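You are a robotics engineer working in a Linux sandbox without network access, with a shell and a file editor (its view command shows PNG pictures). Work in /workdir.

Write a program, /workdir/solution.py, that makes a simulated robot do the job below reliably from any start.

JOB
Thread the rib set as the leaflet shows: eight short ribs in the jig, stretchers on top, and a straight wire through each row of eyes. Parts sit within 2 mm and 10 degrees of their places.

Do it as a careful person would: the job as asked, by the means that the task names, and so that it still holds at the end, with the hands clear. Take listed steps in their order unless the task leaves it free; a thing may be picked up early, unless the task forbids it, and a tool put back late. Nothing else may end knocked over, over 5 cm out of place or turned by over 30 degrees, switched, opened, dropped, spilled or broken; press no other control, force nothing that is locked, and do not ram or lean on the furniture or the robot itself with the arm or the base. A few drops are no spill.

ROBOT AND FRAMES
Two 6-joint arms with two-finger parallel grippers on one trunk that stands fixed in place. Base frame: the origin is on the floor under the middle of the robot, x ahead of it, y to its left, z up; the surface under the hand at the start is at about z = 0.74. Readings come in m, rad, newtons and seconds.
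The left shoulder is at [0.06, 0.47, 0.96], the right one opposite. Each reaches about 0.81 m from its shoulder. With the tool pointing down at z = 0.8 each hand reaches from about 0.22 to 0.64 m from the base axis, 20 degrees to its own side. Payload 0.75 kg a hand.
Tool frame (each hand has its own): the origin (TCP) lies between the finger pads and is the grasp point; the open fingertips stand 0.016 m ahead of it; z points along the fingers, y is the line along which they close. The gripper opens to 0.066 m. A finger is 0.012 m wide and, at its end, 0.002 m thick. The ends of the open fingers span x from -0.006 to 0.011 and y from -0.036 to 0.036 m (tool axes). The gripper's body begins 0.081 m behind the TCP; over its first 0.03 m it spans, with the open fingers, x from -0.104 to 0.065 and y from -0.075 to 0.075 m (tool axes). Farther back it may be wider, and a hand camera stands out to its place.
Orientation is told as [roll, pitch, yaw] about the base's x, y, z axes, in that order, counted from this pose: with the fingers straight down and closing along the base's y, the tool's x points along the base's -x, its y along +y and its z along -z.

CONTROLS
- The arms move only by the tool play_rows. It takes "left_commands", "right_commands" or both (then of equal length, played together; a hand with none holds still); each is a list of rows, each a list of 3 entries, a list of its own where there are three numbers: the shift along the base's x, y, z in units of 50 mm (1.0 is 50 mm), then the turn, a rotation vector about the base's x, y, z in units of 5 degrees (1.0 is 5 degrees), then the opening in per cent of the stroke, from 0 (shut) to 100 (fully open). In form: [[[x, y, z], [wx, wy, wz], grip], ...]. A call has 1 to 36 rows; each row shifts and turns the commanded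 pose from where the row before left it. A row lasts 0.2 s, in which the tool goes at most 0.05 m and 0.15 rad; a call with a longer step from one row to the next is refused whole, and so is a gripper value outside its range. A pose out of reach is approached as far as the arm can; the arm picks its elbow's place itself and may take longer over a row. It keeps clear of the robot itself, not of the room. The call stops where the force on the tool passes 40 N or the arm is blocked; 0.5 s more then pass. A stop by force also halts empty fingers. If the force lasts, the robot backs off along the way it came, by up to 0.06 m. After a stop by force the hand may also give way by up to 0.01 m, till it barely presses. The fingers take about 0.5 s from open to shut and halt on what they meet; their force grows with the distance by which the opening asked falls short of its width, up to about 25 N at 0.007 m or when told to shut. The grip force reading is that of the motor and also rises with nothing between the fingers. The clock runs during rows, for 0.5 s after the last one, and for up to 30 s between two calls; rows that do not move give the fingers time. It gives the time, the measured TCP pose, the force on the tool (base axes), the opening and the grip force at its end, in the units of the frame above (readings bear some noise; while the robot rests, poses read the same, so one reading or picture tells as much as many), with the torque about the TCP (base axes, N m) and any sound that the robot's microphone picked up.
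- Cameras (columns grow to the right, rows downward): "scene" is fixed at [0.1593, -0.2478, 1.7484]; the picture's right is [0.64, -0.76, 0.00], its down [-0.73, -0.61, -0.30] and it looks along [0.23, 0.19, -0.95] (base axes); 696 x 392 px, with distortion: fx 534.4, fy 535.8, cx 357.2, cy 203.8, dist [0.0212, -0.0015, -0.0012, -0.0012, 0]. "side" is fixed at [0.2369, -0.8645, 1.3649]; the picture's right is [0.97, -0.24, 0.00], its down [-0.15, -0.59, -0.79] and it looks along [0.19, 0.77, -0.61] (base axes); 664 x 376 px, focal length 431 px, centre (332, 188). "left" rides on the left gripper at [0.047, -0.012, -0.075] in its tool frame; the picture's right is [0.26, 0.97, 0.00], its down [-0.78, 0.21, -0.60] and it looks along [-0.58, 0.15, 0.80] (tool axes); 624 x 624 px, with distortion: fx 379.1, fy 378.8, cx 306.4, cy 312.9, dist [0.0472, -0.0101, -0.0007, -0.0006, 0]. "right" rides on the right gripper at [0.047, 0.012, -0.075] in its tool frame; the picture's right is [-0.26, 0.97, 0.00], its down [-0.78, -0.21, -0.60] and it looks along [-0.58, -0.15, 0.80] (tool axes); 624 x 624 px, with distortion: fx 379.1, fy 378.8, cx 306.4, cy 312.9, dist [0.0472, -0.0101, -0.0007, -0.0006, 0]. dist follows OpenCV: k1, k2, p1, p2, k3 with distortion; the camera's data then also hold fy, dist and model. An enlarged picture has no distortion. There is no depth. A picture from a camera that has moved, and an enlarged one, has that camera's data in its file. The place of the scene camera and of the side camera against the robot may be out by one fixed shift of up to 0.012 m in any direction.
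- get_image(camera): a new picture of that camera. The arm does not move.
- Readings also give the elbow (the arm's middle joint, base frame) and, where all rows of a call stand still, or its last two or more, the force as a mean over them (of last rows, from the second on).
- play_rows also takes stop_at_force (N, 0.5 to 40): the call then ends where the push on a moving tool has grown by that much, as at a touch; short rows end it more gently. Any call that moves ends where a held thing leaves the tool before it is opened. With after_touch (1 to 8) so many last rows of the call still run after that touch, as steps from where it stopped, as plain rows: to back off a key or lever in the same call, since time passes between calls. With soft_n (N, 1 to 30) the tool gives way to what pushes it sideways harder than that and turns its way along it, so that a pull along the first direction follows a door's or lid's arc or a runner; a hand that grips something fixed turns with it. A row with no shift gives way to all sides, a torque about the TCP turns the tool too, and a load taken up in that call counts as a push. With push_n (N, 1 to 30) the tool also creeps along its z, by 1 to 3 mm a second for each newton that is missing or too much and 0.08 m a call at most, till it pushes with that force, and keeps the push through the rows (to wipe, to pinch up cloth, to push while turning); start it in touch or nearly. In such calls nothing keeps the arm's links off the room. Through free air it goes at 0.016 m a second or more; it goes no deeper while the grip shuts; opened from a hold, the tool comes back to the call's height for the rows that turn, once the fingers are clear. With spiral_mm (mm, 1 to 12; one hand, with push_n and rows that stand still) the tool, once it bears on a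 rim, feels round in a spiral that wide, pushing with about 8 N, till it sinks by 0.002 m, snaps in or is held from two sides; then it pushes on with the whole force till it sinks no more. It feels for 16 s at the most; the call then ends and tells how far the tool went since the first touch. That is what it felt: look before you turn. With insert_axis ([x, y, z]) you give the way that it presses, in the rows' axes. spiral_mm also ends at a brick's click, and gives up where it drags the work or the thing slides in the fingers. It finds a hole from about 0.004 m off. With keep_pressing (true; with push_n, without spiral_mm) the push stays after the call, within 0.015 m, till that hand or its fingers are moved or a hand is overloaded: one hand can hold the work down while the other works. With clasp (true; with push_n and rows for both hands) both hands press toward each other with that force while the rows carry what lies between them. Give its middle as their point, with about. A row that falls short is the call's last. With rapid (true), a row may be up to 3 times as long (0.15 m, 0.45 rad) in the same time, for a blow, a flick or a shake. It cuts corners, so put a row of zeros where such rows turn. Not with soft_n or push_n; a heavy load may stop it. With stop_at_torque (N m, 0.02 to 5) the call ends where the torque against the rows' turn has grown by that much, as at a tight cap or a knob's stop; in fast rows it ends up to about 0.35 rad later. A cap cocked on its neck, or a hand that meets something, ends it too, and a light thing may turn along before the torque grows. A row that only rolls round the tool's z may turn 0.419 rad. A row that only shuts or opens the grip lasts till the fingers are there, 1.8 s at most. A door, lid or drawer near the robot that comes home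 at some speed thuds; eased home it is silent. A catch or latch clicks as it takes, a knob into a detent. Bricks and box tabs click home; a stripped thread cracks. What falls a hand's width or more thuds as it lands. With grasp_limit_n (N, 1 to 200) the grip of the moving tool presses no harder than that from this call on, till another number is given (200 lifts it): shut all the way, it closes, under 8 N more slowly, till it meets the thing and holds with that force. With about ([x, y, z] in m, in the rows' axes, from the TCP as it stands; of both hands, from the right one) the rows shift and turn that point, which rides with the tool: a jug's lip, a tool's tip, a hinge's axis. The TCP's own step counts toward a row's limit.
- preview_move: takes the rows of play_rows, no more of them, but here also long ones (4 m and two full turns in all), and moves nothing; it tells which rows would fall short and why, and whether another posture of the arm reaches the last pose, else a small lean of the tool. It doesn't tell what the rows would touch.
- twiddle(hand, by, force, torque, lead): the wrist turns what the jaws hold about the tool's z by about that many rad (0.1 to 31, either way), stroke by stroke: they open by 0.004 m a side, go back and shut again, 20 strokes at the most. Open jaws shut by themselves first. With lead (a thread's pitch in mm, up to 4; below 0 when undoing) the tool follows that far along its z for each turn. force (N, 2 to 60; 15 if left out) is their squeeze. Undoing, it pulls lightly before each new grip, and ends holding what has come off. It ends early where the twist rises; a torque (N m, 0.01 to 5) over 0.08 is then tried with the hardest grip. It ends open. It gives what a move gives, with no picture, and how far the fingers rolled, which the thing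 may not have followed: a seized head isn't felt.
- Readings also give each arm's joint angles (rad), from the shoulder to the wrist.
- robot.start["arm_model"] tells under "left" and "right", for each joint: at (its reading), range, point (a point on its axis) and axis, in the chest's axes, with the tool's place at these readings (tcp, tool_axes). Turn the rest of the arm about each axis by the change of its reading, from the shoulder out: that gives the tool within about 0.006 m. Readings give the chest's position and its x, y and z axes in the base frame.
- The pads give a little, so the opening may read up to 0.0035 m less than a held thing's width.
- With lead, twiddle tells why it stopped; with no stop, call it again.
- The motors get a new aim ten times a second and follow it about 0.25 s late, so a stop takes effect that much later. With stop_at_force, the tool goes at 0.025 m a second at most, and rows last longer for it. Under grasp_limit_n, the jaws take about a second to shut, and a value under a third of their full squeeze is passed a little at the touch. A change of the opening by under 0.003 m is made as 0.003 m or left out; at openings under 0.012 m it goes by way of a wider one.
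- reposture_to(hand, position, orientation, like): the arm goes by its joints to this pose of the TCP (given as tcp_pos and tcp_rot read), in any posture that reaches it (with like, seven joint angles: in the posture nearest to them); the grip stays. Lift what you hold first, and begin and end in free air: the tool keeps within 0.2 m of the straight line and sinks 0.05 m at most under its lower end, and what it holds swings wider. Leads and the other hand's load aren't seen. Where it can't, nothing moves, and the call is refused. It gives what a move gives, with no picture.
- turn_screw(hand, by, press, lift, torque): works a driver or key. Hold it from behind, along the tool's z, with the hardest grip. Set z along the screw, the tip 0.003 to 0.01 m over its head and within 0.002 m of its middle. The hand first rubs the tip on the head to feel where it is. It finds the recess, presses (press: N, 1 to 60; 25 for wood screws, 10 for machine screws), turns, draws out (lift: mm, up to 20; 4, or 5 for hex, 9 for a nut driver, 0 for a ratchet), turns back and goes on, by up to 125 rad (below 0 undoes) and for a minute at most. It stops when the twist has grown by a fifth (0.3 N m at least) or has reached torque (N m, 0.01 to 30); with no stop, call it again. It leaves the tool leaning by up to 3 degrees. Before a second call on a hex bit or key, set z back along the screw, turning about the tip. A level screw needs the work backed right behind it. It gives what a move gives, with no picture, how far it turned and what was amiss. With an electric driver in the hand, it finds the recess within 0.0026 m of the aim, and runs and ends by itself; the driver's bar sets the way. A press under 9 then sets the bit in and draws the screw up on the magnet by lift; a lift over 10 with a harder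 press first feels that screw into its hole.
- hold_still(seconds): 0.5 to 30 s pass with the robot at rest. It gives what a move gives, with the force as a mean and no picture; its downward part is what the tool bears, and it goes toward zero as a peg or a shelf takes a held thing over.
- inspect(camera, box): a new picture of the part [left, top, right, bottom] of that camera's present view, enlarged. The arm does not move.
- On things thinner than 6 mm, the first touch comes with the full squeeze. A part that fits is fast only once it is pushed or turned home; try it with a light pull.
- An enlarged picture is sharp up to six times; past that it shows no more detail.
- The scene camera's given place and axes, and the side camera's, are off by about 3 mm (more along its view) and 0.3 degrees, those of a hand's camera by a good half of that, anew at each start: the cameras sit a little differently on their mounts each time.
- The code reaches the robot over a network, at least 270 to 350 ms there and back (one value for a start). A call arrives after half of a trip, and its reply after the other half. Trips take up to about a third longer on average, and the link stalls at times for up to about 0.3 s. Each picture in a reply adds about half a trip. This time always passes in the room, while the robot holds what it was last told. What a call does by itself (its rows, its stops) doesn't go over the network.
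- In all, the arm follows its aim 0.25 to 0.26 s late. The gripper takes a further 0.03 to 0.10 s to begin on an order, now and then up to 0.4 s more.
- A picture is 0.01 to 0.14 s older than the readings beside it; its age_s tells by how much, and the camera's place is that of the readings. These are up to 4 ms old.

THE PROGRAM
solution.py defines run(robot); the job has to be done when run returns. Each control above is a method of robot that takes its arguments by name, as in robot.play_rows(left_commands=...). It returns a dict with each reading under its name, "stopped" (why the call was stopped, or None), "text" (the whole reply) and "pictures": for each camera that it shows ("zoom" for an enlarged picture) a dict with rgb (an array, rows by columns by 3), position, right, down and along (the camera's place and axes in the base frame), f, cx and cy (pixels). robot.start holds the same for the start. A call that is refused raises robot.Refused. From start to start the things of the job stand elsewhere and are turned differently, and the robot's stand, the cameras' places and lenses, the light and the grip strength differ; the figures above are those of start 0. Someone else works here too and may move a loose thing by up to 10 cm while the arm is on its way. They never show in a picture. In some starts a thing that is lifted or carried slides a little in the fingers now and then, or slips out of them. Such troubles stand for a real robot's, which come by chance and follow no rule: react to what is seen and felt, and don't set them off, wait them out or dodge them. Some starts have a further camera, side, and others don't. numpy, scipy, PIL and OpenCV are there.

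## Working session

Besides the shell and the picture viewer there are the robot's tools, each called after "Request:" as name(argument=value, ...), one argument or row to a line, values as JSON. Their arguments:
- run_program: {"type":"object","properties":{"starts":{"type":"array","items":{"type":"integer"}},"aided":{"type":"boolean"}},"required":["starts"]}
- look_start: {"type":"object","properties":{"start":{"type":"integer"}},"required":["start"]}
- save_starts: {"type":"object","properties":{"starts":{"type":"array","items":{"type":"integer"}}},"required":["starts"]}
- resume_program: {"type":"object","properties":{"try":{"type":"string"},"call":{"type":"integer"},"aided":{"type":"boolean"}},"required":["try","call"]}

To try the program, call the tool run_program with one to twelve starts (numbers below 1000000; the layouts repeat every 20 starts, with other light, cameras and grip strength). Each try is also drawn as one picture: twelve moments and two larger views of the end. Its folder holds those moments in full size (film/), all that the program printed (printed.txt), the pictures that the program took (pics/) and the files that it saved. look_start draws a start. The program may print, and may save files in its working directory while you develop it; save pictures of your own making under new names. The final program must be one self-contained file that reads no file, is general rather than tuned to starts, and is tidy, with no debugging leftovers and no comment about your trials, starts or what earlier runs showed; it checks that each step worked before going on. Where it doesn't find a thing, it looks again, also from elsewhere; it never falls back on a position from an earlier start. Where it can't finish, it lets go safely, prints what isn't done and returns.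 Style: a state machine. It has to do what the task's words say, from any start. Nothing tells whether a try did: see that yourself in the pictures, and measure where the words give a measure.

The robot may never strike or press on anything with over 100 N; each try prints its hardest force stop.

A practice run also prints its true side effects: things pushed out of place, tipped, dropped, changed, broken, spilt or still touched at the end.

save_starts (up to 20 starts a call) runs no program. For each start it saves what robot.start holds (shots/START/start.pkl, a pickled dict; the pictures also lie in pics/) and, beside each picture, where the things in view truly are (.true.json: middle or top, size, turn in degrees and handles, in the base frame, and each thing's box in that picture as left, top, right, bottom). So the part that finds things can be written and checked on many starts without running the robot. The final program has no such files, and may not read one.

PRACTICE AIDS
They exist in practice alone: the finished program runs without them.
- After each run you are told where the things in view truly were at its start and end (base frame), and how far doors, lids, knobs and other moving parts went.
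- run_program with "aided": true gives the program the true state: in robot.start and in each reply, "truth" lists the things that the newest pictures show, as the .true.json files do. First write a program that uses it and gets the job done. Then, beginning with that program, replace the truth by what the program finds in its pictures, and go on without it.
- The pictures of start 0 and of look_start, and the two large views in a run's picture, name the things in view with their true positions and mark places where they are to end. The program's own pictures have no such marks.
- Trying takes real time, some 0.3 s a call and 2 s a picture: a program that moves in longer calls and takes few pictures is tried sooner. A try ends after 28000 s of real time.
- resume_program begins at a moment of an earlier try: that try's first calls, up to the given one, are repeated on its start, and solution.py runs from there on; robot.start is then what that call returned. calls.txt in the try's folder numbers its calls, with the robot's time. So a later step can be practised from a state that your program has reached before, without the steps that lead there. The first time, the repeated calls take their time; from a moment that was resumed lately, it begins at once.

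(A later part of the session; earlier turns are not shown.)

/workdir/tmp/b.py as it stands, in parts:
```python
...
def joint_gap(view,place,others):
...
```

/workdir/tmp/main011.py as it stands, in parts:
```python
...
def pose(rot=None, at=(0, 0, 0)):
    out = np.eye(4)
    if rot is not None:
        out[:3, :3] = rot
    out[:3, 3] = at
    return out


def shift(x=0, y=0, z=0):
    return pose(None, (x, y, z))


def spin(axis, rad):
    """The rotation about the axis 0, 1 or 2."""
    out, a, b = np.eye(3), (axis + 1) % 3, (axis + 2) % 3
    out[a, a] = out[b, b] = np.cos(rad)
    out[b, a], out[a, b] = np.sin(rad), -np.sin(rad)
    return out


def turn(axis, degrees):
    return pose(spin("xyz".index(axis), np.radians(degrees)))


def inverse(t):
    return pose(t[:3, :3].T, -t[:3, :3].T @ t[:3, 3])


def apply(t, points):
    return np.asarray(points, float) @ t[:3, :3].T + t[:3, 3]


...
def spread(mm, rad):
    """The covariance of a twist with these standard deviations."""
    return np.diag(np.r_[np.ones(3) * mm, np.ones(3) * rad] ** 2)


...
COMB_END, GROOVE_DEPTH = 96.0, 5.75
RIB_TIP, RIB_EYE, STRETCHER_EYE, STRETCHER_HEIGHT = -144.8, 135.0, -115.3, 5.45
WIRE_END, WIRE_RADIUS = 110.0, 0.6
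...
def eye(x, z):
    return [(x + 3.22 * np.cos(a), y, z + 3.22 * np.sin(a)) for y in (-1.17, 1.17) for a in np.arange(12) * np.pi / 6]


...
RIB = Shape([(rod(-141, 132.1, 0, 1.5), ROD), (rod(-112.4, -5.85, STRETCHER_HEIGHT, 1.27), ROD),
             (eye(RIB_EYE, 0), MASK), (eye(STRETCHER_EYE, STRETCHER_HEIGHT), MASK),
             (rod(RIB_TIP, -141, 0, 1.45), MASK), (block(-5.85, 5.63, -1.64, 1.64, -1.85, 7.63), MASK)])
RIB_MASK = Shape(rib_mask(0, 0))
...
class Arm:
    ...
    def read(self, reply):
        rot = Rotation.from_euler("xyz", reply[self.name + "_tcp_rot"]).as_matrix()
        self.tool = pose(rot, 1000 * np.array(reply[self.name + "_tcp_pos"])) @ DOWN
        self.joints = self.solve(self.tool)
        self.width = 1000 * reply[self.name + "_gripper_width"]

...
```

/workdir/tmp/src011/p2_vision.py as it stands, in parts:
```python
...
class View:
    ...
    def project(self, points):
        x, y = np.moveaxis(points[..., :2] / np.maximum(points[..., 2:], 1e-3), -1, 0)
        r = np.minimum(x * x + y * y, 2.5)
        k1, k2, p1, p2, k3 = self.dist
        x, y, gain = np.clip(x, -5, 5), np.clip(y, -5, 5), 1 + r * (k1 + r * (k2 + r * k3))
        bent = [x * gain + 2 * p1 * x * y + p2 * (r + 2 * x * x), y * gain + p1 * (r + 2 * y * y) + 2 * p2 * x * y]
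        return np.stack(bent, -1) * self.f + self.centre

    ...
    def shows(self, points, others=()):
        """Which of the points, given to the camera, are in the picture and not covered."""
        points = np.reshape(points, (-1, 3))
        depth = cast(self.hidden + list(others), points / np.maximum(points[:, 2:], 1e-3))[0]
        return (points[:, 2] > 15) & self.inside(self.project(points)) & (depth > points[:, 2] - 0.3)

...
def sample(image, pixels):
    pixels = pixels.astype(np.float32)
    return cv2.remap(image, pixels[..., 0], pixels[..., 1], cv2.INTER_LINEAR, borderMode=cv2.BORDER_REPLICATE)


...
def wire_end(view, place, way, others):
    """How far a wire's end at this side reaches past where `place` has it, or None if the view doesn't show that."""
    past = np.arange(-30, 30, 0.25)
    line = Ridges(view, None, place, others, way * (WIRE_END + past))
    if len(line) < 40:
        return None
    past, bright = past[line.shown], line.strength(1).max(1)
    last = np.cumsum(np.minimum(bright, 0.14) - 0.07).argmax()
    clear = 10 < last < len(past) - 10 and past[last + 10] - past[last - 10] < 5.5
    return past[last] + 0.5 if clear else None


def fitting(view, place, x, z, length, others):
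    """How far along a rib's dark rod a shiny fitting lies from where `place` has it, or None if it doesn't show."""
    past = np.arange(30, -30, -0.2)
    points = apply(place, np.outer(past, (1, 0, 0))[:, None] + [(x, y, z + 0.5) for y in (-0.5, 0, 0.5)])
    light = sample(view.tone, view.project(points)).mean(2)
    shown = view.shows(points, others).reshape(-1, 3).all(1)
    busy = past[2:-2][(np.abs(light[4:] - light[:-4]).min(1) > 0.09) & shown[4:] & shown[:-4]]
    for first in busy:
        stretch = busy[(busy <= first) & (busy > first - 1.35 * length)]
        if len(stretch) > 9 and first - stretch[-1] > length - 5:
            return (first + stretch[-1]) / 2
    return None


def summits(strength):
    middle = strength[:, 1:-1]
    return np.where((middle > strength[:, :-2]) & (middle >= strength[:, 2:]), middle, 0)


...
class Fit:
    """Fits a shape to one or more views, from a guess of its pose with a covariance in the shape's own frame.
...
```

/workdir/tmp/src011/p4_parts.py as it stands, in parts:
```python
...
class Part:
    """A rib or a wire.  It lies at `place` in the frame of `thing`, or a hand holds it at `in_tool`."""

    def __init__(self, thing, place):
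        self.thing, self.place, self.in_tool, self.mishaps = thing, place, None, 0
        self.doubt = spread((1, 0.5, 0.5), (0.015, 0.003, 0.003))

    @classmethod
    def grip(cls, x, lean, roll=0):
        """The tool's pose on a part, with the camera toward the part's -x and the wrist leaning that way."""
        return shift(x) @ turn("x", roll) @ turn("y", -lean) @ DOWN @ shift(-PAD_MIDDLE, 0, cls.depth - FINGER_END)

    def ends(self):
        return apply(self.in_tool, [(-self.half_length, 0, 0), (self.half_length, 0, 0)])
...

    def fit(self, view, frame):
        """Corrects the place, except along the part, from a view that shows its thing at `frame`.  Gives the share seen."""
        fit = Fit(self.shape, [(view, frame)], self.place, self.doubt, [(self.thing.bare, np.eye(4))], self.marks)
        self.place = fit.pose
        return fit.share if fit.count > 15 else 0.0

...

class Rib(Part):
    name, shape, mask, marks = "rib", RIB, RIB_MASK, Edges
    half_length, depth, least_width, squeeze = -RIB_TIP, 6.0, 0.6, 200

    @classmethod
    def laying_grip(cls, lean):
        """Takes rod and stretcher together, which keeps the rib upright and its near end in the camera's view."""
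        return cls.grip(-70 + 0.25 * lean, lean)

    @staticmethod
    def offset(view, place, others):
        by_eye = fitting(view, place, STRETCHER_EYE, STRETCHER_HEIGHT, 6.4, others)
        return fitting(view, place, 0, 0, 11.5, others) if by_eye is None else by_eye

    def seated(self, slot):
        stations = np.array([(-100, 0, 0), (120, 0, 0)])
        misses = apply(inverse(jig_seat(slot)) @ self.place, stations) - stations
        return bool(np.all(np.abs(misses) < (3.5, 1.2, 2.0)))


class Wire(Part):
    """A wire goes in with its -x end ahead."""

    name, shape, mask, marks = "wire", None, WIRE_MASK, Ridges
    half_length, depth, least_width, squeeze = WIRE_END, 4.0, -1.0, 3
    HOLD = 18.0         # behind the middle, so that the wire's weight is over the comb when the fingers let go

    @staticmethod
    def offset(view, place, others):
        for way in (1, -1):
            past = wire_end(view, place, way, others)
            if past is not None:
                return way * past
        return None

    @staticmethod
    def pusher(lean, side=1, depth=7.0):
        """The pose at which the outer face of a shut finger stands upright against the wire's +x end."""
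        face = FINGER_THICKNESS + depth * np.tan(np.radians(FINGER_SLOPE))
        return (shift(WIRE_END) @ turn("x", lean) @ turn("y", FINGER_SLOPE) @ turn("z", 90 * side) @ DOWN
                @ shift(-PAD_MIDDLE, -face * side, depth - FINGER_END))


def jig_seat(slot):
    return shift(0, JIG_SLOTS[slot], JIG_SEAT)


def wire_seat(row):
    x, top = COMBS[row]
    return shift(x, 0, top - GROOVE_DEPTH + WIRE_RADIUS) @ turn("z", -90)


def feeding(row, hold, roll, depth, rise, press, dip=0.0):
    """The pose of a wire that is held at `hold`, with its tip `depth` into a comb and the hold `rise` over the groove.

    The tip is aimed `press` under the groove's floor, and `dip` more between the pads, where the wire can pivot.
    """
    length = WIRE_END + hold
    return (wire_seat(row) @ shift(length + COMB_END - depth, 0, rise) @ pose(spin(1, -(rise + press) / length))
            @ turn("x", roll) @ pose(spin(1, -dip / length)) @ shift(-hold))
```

```bash
cd /workdir && python3 - <<'EOF'
import re
p='src/p2_vision.py'; s=open(p).read()
a=s.index('def fitting('); b=s.index('def summits(')
s=s[:a]+'''def joint_gap(view, place, others):
    """How far along a rib its joint, a gap in the dark rod, lies from where `place` has it; None if it doesn't show."""
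    past, pattern = np.arange(-40, 40, 0.25), np.r_[[-1 / 32] * 16, [1 / 46] * 46, [-1 / 32] * 16]
    points = apply(place, np.outer(past, (1, 0, 0)))
    tones, shown = sample(view.tone, view.project(points)[None])[0], view.shows(points, others)
    if shown.sum() < 100:
        return None
    odd = np.minimum(np.linalg.norm(tones - np.median(tones[shown], 0), axis=1) / 0.4, 1)
    score = np.nan_to_num(np.convolve(np.where(shown, odd, np.nan), pattern, "valid"))
    return past[score.argmax()] + (len(pattern) - 1) / 8 if score.max() > 0.5 else None


def contrast(view, place, stations, height, offsets, others):
    """How much the tones differ at two offsets, upward as the view sees it, from a line along a rib."""
    points = apply(place, np.outer(stations, (1, 0, 0)) + (0, 0, height))
    up = np.cross(points, place[:3, 0])
    up *= np.sign(up @ place[:3, 2])[:, None] / np.linalg.norm(up, axis=1, keepdims=True)
    lines = np.stack([points + offset * up for offset in offsets])
    tones, shown = sample(view.tone, view.project(lines)), view.shows(lines, others).reshape(2, -1).all(0)
    return np.linalg.norm(tones[1] - tones[0], axis=1)[shown]


'''+s[b:]
s=s.replace('return past[last] + 0.5 if clear else None','return past[last] - 0.4 if clear else None')
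open(p,'w').write(s)

p='src/p4_parts.py'; s=open(p).read()
s=s.replace('''        self.thing, self.place, self.in_tool, self.mishaps = thing, place, None, 0
        self.doubt = spread((1, 0.5, 0.5), (0.015, 0.003, 0.003))
''','''        self.thing, self.place, self.in_tool, self.mishaps = thing, place, None, 0
''').replace('''or a hand holds it at `in_tool`."""

''','''or a hand holds it at `in_tool`."""

    KNOWN = spread((1, 0.5, 0.5), (0.015, 0.003, 0.003))     # the doubt of a place that has been seen before

''')
a=s.index('    def fit(self'); b=s.index('class Rib(')
s=s[:a]+'''    def fit(self, sights, doubt=KNOWN):
        """Corrects the place, except along the part, from views paired with its thing's pose.  Gives the share seen."""
        fit = Fit(self.shape, sights, self.place, doubt, [(self.thing.bare, np.eye(4))], self.marks)
        self.place = fit.pose
        return fit.share if fit.count > 15 else 0.0

    def fit_along(self, sights):
        """Corrects the place along the part, and tells whether the views show enough for that."""
        offsets = [self.offset(view, frame @ self.place, [(self.thing.cover, frame)]) for view, frame in sights]
        offsets = [offset for offset in offsets if offset is not None]
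        if offsets and abs(np.mean(offsets)) > self.coarseness:
            self.place = self.place @ shift(np.mean(offsets))
        return bool(offsets)


'''+s[b:]
a=s.index('class Rib('); b=s.index('class Wire(')
s=s[:a]+'''class Rib(Part):
    name, shape, mask, marks, offset = "rib", RIB, RIB_MASK, Edges, staticmethod(joint_gap)
    half_length, depth, least_width, squeeze, coarseness = -RIB_TIP, 6.0, 0.6, 200, 1.8

    @classmethod
    def laying_grip(cls, lean):
        """Takes rod and stretcher together, which keeps the rib upright and its near end in the camera's view."""
        return cls.grip(-70 + 0.25 * lean, lean)

    @classmethod
    def find(cls, thing, seat, sights):
        """The rib that slanting views show at or near a seat, either way round, or None."""
        ribs = [cls(thing, seat @ turn("z", way)) for way in (0, 180)]
        for rib in ribs:
            rib.fit(sights, spread((1, 1.2, 2), (0.06, 0.015, 0.008)))
        rib = max(ribs, key=lambda rib: rib.dark(sights, -1, STRETCHER_HEIGHT) - rib.dark(sights, 1, STRETCHER_HEIGHT))
        if min(rib.dark(sights, half, 0) for half in (-1, 1)) < 0.35:
            return None
        rib.fit_along(sights)
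        return rib

    def dark(self, sights, half, height):
        """How clearly the views show the rod's lower edge (at height 0) or a stretcher's upper edge along one half."""
        stations, offsets = half * np.arange(10, 108, 3), (-0.5, 3.6 if height else -3.6)
        steps = np.concatenate([contrast(view, frame @ self.place, stations, height, offsets, [(self.thing.bare, frame)])
                                for view, frame in sights])
        return np.median(steps) if len(steps) > 5 else 0.0

    def seated(self, slot):
        stations = np.array([(-100, 0, 0), (120, 0, 0)])
        misses = apply(inverse(jig_seat(slot)) @ self.place, stations) - stations
        return bool(np.all(np.abs(misses) < (3.5, 1.6, 2.0)))


'''+s[b:]
s=s.replace('half_length, depth, least_width, squeeze = WIRE_END, 4.0, -1.0, 3','half_length, depth, least_width, squeeze, coarseness = WIRE_END, 4.0, -1.0, 3, 0.0')
a=s.index('def feeding(')
s=s[:a]+'''def feeding(row, hold, roll, depth, rise, dip=0.0, aside=0.0):
    """The pose of a wire that is held at `hold`, with its tip `depth` into a comb and the hold `rise` over the groove.

    The tip lies on the groove's floor, or is turned `dip` under it about the pads, between which the wire can pivot.
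    """
    length = WIRE_END + hold
    return (wire_seat(row) @ shift(length + COMB_END - depth, aside, rise) @ pose(spin(1, -rise / length))
            @ turn("x", roll) @ pose(spin(1, -dip / length)) @ shift(-hold))
'''
open(p,'w').write(s)
EOF
grep -h "STATE take_wire" -A60 runs/011_start1[3-9]/log.txt runs/011_start2[13]/log.txt | grep -E "load in jig" | head -40; grep -c . runs/011_start14/log.txt; grep -h "STATE feed_wire" -A40 runs/011_start19/log.txt | head -70
```

```text
 207  443.6   load in jig [ 136.23   16.65   47.9   137.33 -203.35   47.26] roll 5.3
 209  447.5   load in jig [ 135.67  -86.51   29.42  135.14 -306.47   33.57] roll 5.0
 206  484.6   load in jig [ 135.04   14.29   46.09  135.09 -205.71   45.97] roll 0.0
 208  488.3   load in jig [ 136.13  -87.45   30.6   135.23 -307.42   34.09] roll 0.2
 251  599.2   load in jig [-114.14   13.11   49.43 -115.19 -206.88   50.62] roll -10.1
 253  603.0   load in jig [-113.58  -86.86   35.44 -113.87 -306.84   38.55] roll -9.8
 329  793.3   load in jig [ 135.35   13.98   42.82  135.15 -206.02   43.7 ] roll 15.2
 331  797.1   load in jig [ 136.23  -86.44   31.36  135.25 -306.43   33.32] roll 14.9
 401  961.0   load in jig [-114.91   16.16   51.01 -115.37 -203.84   50.75] roll -4.7
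 403  964.8   load in jig [-114.48  -85.74   35.55 -114.17 -305.71   39.13] roll -5.1
 210  457.8   load in jig [ 134.78   14.36   44.46  134.34 -205.64   45.45] roll -0.1
 212  461.7   load in jig [ 138.52  -86.98   32.26  137.69 -306.95   35.79] roll 0.6
 261  579.6   load in jig [-113.88   15.73   50.78 -114.91 -204.27   51.14] roll -9.8
 263  583.5   load in jig [-114.33  -86.05   36.59 -114.08 -306.02   39.81] roll -9.9
 169  371.0   load in jig [ 135.59   15.57   46.08  135.76 -204.43   45.08] roll 10.2
 171  374.9   load in jig [ 137.48  -88.15   28.9   137.2  -308.13   32.03] roll 9.9
 220  491.6   load in jig [-114.82   14.4    50.78 -114.46 -205.59   50.13] roll -10.0
 222  495.5   load in jig [-115.3   -87.2    35.71 -115.72 -307.18   38.7 ] roll -9.8
 180  394.0   load in jig [ 136.75   14.52   46.03  136.07 -205.47   44.33] roll 24.3
 182  397.9   load in jig [ 135.89  -86.64   29.26  135.32 -306.62   32.56] roll 24.3
 185  425.2   load in jig [ 133.71   17.16   44.89  134.74 -202.84   45.19] roll 0.3
 187  429.2   load in jig [ 134.56  -87.3    31.41  134.86 -307.28   34.25] roll 0.0
 230  543.6   load in jig [-112.44   14.36   49.45 -113.96 -205.63   49.86] roll -9.9
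 232  547.4   load in jig [-113.53  -86.4    37.7  -113.57 -306.39   40.43] roll -9.7
 202  422.8   load in jig [ 135.59   15.27   42.87  135.33 -204.72   44.23] roll 14.5
 204  426.8   load in jig [ 136.02  -86.24   30.97  136.05 -306.22   33.96] roll 14.9
 248  541.7   load in jig [-114.48   13.75   51.37 -115.11 -206.25   51.99] roll -9.9
 250  545.5   load in jig [-112.71  -86.85   36.04 -113.52 -306.83   39.27] roll -9.9
1717
 178  389.7 STATE feed_wire slot 7 [('l', -66, 15)] real 616
 178  389.7   doubt r jig 3.4
 179  394.0     TRUTH straight wire [597. -60. 785.] -90.0 [220.   1.   1.]
 179  394.0   rows r 17 w 0.0 ff 32.9 F [0.8, 0.2, 2.0] 
 179  394.0   travel r at [594. -88. 794.] miss [-1.05 0.96 0.41 |-3.9 3.9 6.4] q [ 0.63  0.98  0.97 -0.02  0.71  2.14]
 180  394.0   fit wire n 46 share 0.96 weak 0.95 [-0.00 0.09 -0.14 |-0.0 1.8 1.1] sd [1.00 0.14 0.92 |30.1 9.3 2.0]
 180  394.0   load in jig [ 136.75   14.52   46.03  136.07 -205.47   44.33] roll 24.3
 180  394.0   fit 98 n 246 share 0.77 weak 0.61 [-0.31 -0.02 -0.14 |-3.0 0.5 -1.1] sd [0.09 0.12 0.46 |2.6 2.0 1.1]
 180  394.0   sight jig ok
 181  397.9     TRUTH straight wire [ 596. -162.  771.] -90.0 [220.   1.   1.]
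 181  397.9   rows r 12 w 0.0 ff 32.5 F [-5.8, -2.6, 1.7] 
 181  397.9   move r at [ 593. -189.  781.] miss [0.04 -0.01 1.28 |-2.0 -0.2 2.1] q [0.47 0.82 1.34 0.08 0.51 1.91]
 182  397.9   fit wire n 46 share 0.99 weak 0.99 [-0.00 0.04 -0.06 |-0.0 -0.3 -0.2] sd [1.00 0.14 0.92 |30.1 9.3 2.0]
 182  397.9   load in jig [ 135.89  -86.64   29.26  135.32 -306.62   32.56] roll 24.3
 183  399.7     TRUTH straight wire [ 594. -161.  772.] -90.0 [220.   1.   1.]
 183  399.7   rows r 2 w 0.0 ff 33.0 F [5.8, 4.3, -2.2] 
 183  399.7   move r at [ 591. -188.  782.] miss [1.18 -1.34 -0.25 |3.5 5.9 -2.3] q [0.47 0.81 1.34 0.1  0.51 1.89]
 184  401.0   rows r 2 w 0.0 ff 32.5 F [-2.8, -1.8, 1.2] 
 184  401.0   move r at [ 592. -189.  783.] miss [0.86 0.03 -0.72 |-1.9 3.3 -1.3] q [0.47 0.81 1.34 0.09 0.51 1.9 ]
 185  402.8     TRUTH straight wire [ 597. -160.  766.] -89.0 [220.   1.   1.]
 185  402.8   rows r 5 w 0.0 ff 33.3 F [-5.8, -3.8, 1.2] 
 185  402.8   move r at [ 594. -187.  775.] miss [2.29 1.84 -0.07 |-1.9 3.7 -4.4] q [0.48 0.83 1.31 0.03 0.52 1.95]
 186  404.4     TRUTH straight wire [ 596. -155.  766.] -90.0 [220.   1.   1.]
 186  404.4   rows r 4 w 0.0 ff 32.8 F [-6.3, -4.2, 1.7] 
 186  404.4   move r at [ 593. -182.  775.] miss [0.61 1.51 -0.71 |-0.9 3.6 -1.6] q [0.49 0.84 1.3  0.02 0.53 1.98]
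 187  406.7     TRUTH straight wire [ 599. -152.  764.] -88.0 [220.   1.   1.]
 187  406.7   rows r 7 w 0.0 ff 32.9 F [-7.5, -7.3, 1.6] 
 187  406.7   move r at [ 596. -178.  773.] miss [-10.64 3.11 0.51 |3.4 -11.9 1.6] q [ 0.5   0.87  1.26 -0.03  0.57  2.02]
 188  409.4     TRUTH straight wire [ 595. -181.  768.] -88.0 [220.   1.   1.]
 188  409.4   rows r 9 w 0.0 ff 32.1 F [5.2, 3.4, -3.0] 
 188  409.4   move r at [ 592. -207.  776.] miss [1.51 0.75 -1.57 |-1.1 1.7 0.4] q [0.44 0.8  1.38 0.09 0.49 1.87]
 188  409.4 PRINT Setback: the wire catches.
 188  409.4 STATE recover slot 7 [('l', -66, 15)] real 655
 189  414.7     TRUTH straight wire [ 268. -471.  943.] -1.0 [220.   1.   1.]
 189  414.7   rows r 22 w 0.0 ff 32.7 F [2.6, 0.5, 0.5] 
 189  414.7   travel r at [ 288. -470.  960.] miss [2.30 0.10 0.30 |4.0 -4.0 2.0] q [ 0.   -0.38  2.29 -0.    1.22  0.01]
 190  420.9   rows l 27 w 66.0 ff 0.1 F [-2.7, 2.0, -0.1] 
 190  420.9   travel l at [436. 158. 895.] miss [-0.01 -0.85 0.59 |-0.7 -0.6 0.3] q [-0.65  0.35  1.7  -0.17  0.77  2.07]
 191  420.9   fit 98 n 402 share 0.74 weak 0.59 [0.30 -0.06 0.42 |0.2 -1.6 -0.5] sd [0.07 0.07 0.06 |1.0 0.8 0.7]
 191  420.9   sight jig ok
 191  420.9 STATE feed_wire slot 7 [('l', -66, 15)] real 675
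 191  420.9   doubt r jig 0.6
 192  427.8   rows l 27 w 66.0 ff 0.0 F [2.7, -0.2, -0.4] 
 192  427.8   travel l at [292. 470. 961.] miss [-1.60 -0.50 -1.30 |-1.0 0.0 -7.0] q [-0.   -0.36  2.28  0.    1.23 -0.01]
 193  433.3     TRUTH straight wire [596. -62. 787.] -88.0 [220.   1.   1.]
 193  433.3   rows r 23 w 0.0 ff 33.5 F [0.2, 1.0, 2.0] 
 193  433.3   travel r at [593. -89. 795.] miss [-1.64 1.63 0.05 |-2.9 -2.2 4.3] q [ 0.63  0.98  0.96 -0.03  0.72  2.15]
 194  433.3   fit wire n 46 share 0.81 weak 0.70 [-0.00 -0.30 0.49 |0.0 12.5 7.6] sd [1.00 0.14 0.91 |30.1 9.3 2.1]
 194  433.3   load in jig [ 135.62   13.8    46.8   137.12 -206.18   44.98] roll 24.3
 194  433.3   fit 98 n 235 share 0.76 weak 0.63 [0.18 0.23 -0.17 |-1.2 -0.4 -0.2] sd [0.09 0.11 0.43 |2.4 1.8 1.0]
 194  433.3   sight jig ok
 195  437.2     TRUTH straight wire [ 596. -162.  773.] -89.0 [220.   1.   1.]
 195  437.2   rows r 12 w 0.0 ff 32.7 F [-5.3, -2.7, 1.8] 
 195  437.2   move r at [ 593. -188.  781.] miss [0.41 0.86 0.95 |-1.3 3.4 3.5] q [0.48 0.82 1.33 0.06 0.52 1.94]
 196  437.2   fit wire n 46 share 0.97 weak 0.93 [-0.01 0.07 -0.12 |0.0 4.4 2.6] sd [1.00 0.14 0.91 |30.1 9.3 2.0]
 196  437.2   load in jig [ 136.03  -86.34   30.75  136.53 -306.33   32.57] roll 24.2
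 197  439.0   rows r 2 w 0.0 ff 32.6 F [6.0, 1.9, -2.2] 
 197  439.0   move r at [ 592. -188.  782.] miss [0.95 0.08 0.42 |1.9 -1.0 -1.1] q [0.48 0.82 1.33 0.04 0.53 1.96]
 198  440.8     TRUTH straight wire [ 596. -163.  766.] -89.0 [220.   1.   1.]
 198  440.8   rows r 5 w 0.0 ff 32.7 F [-3.7, -3.2, 1.8] 
 198  440.8   move r at [ 592. -190.  775.] miss [-0.38 0.94 -1.05 |-2.7 0.5 3.0] q [ 0.49  0.83  1.32 -0.01  0.53  2.01]
 199  442.6   rows r 5 w 0.0 ff 33.0 F [-5.9, -3.4, 1.4] 
 199  442.6   move r at [ 592. -182.  774.] miss [0.59 0.52 -0.28 |-2.5 4.7 1.3] q [ 0.5   0.84  1.3  -0.02  0.54  2.03]
 200  444.9     TRUTH straight wire [ 596. -141.  766.] -89.0 [220.   1.   1.]
 200  444.9   rows r 7 w 0.0 ff 32.9 F [-4.5, -3.4, 2.0] 
 200  444.9   move r at [ 592. -167.  775.] miss [0.93 0.79 -0.44 |-5.4 1.9 0.6] q [ 0.53  0.87  1.25 -0.06  0.57  2.09]
 201  447.5     TRUTH straight wire [ 594. -119.  765.] -90.0 [220.   1.   1.]
 201  447.5   rows r 9 w 0.0 ff 32.5 F [-6.2, -4.2, 1.4] 
 201  447.5   move r at [ 591. -146.  773.] miss [0.06 -1.16 0.32 |2.1 5.1 4.4] q [ 0.56  0.91  1.17 -0.09  0.62  2.14]
 202  450.2     TRUTH straight wire [596. -97. 765.] -90.0 [220.   1.   1.]
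```

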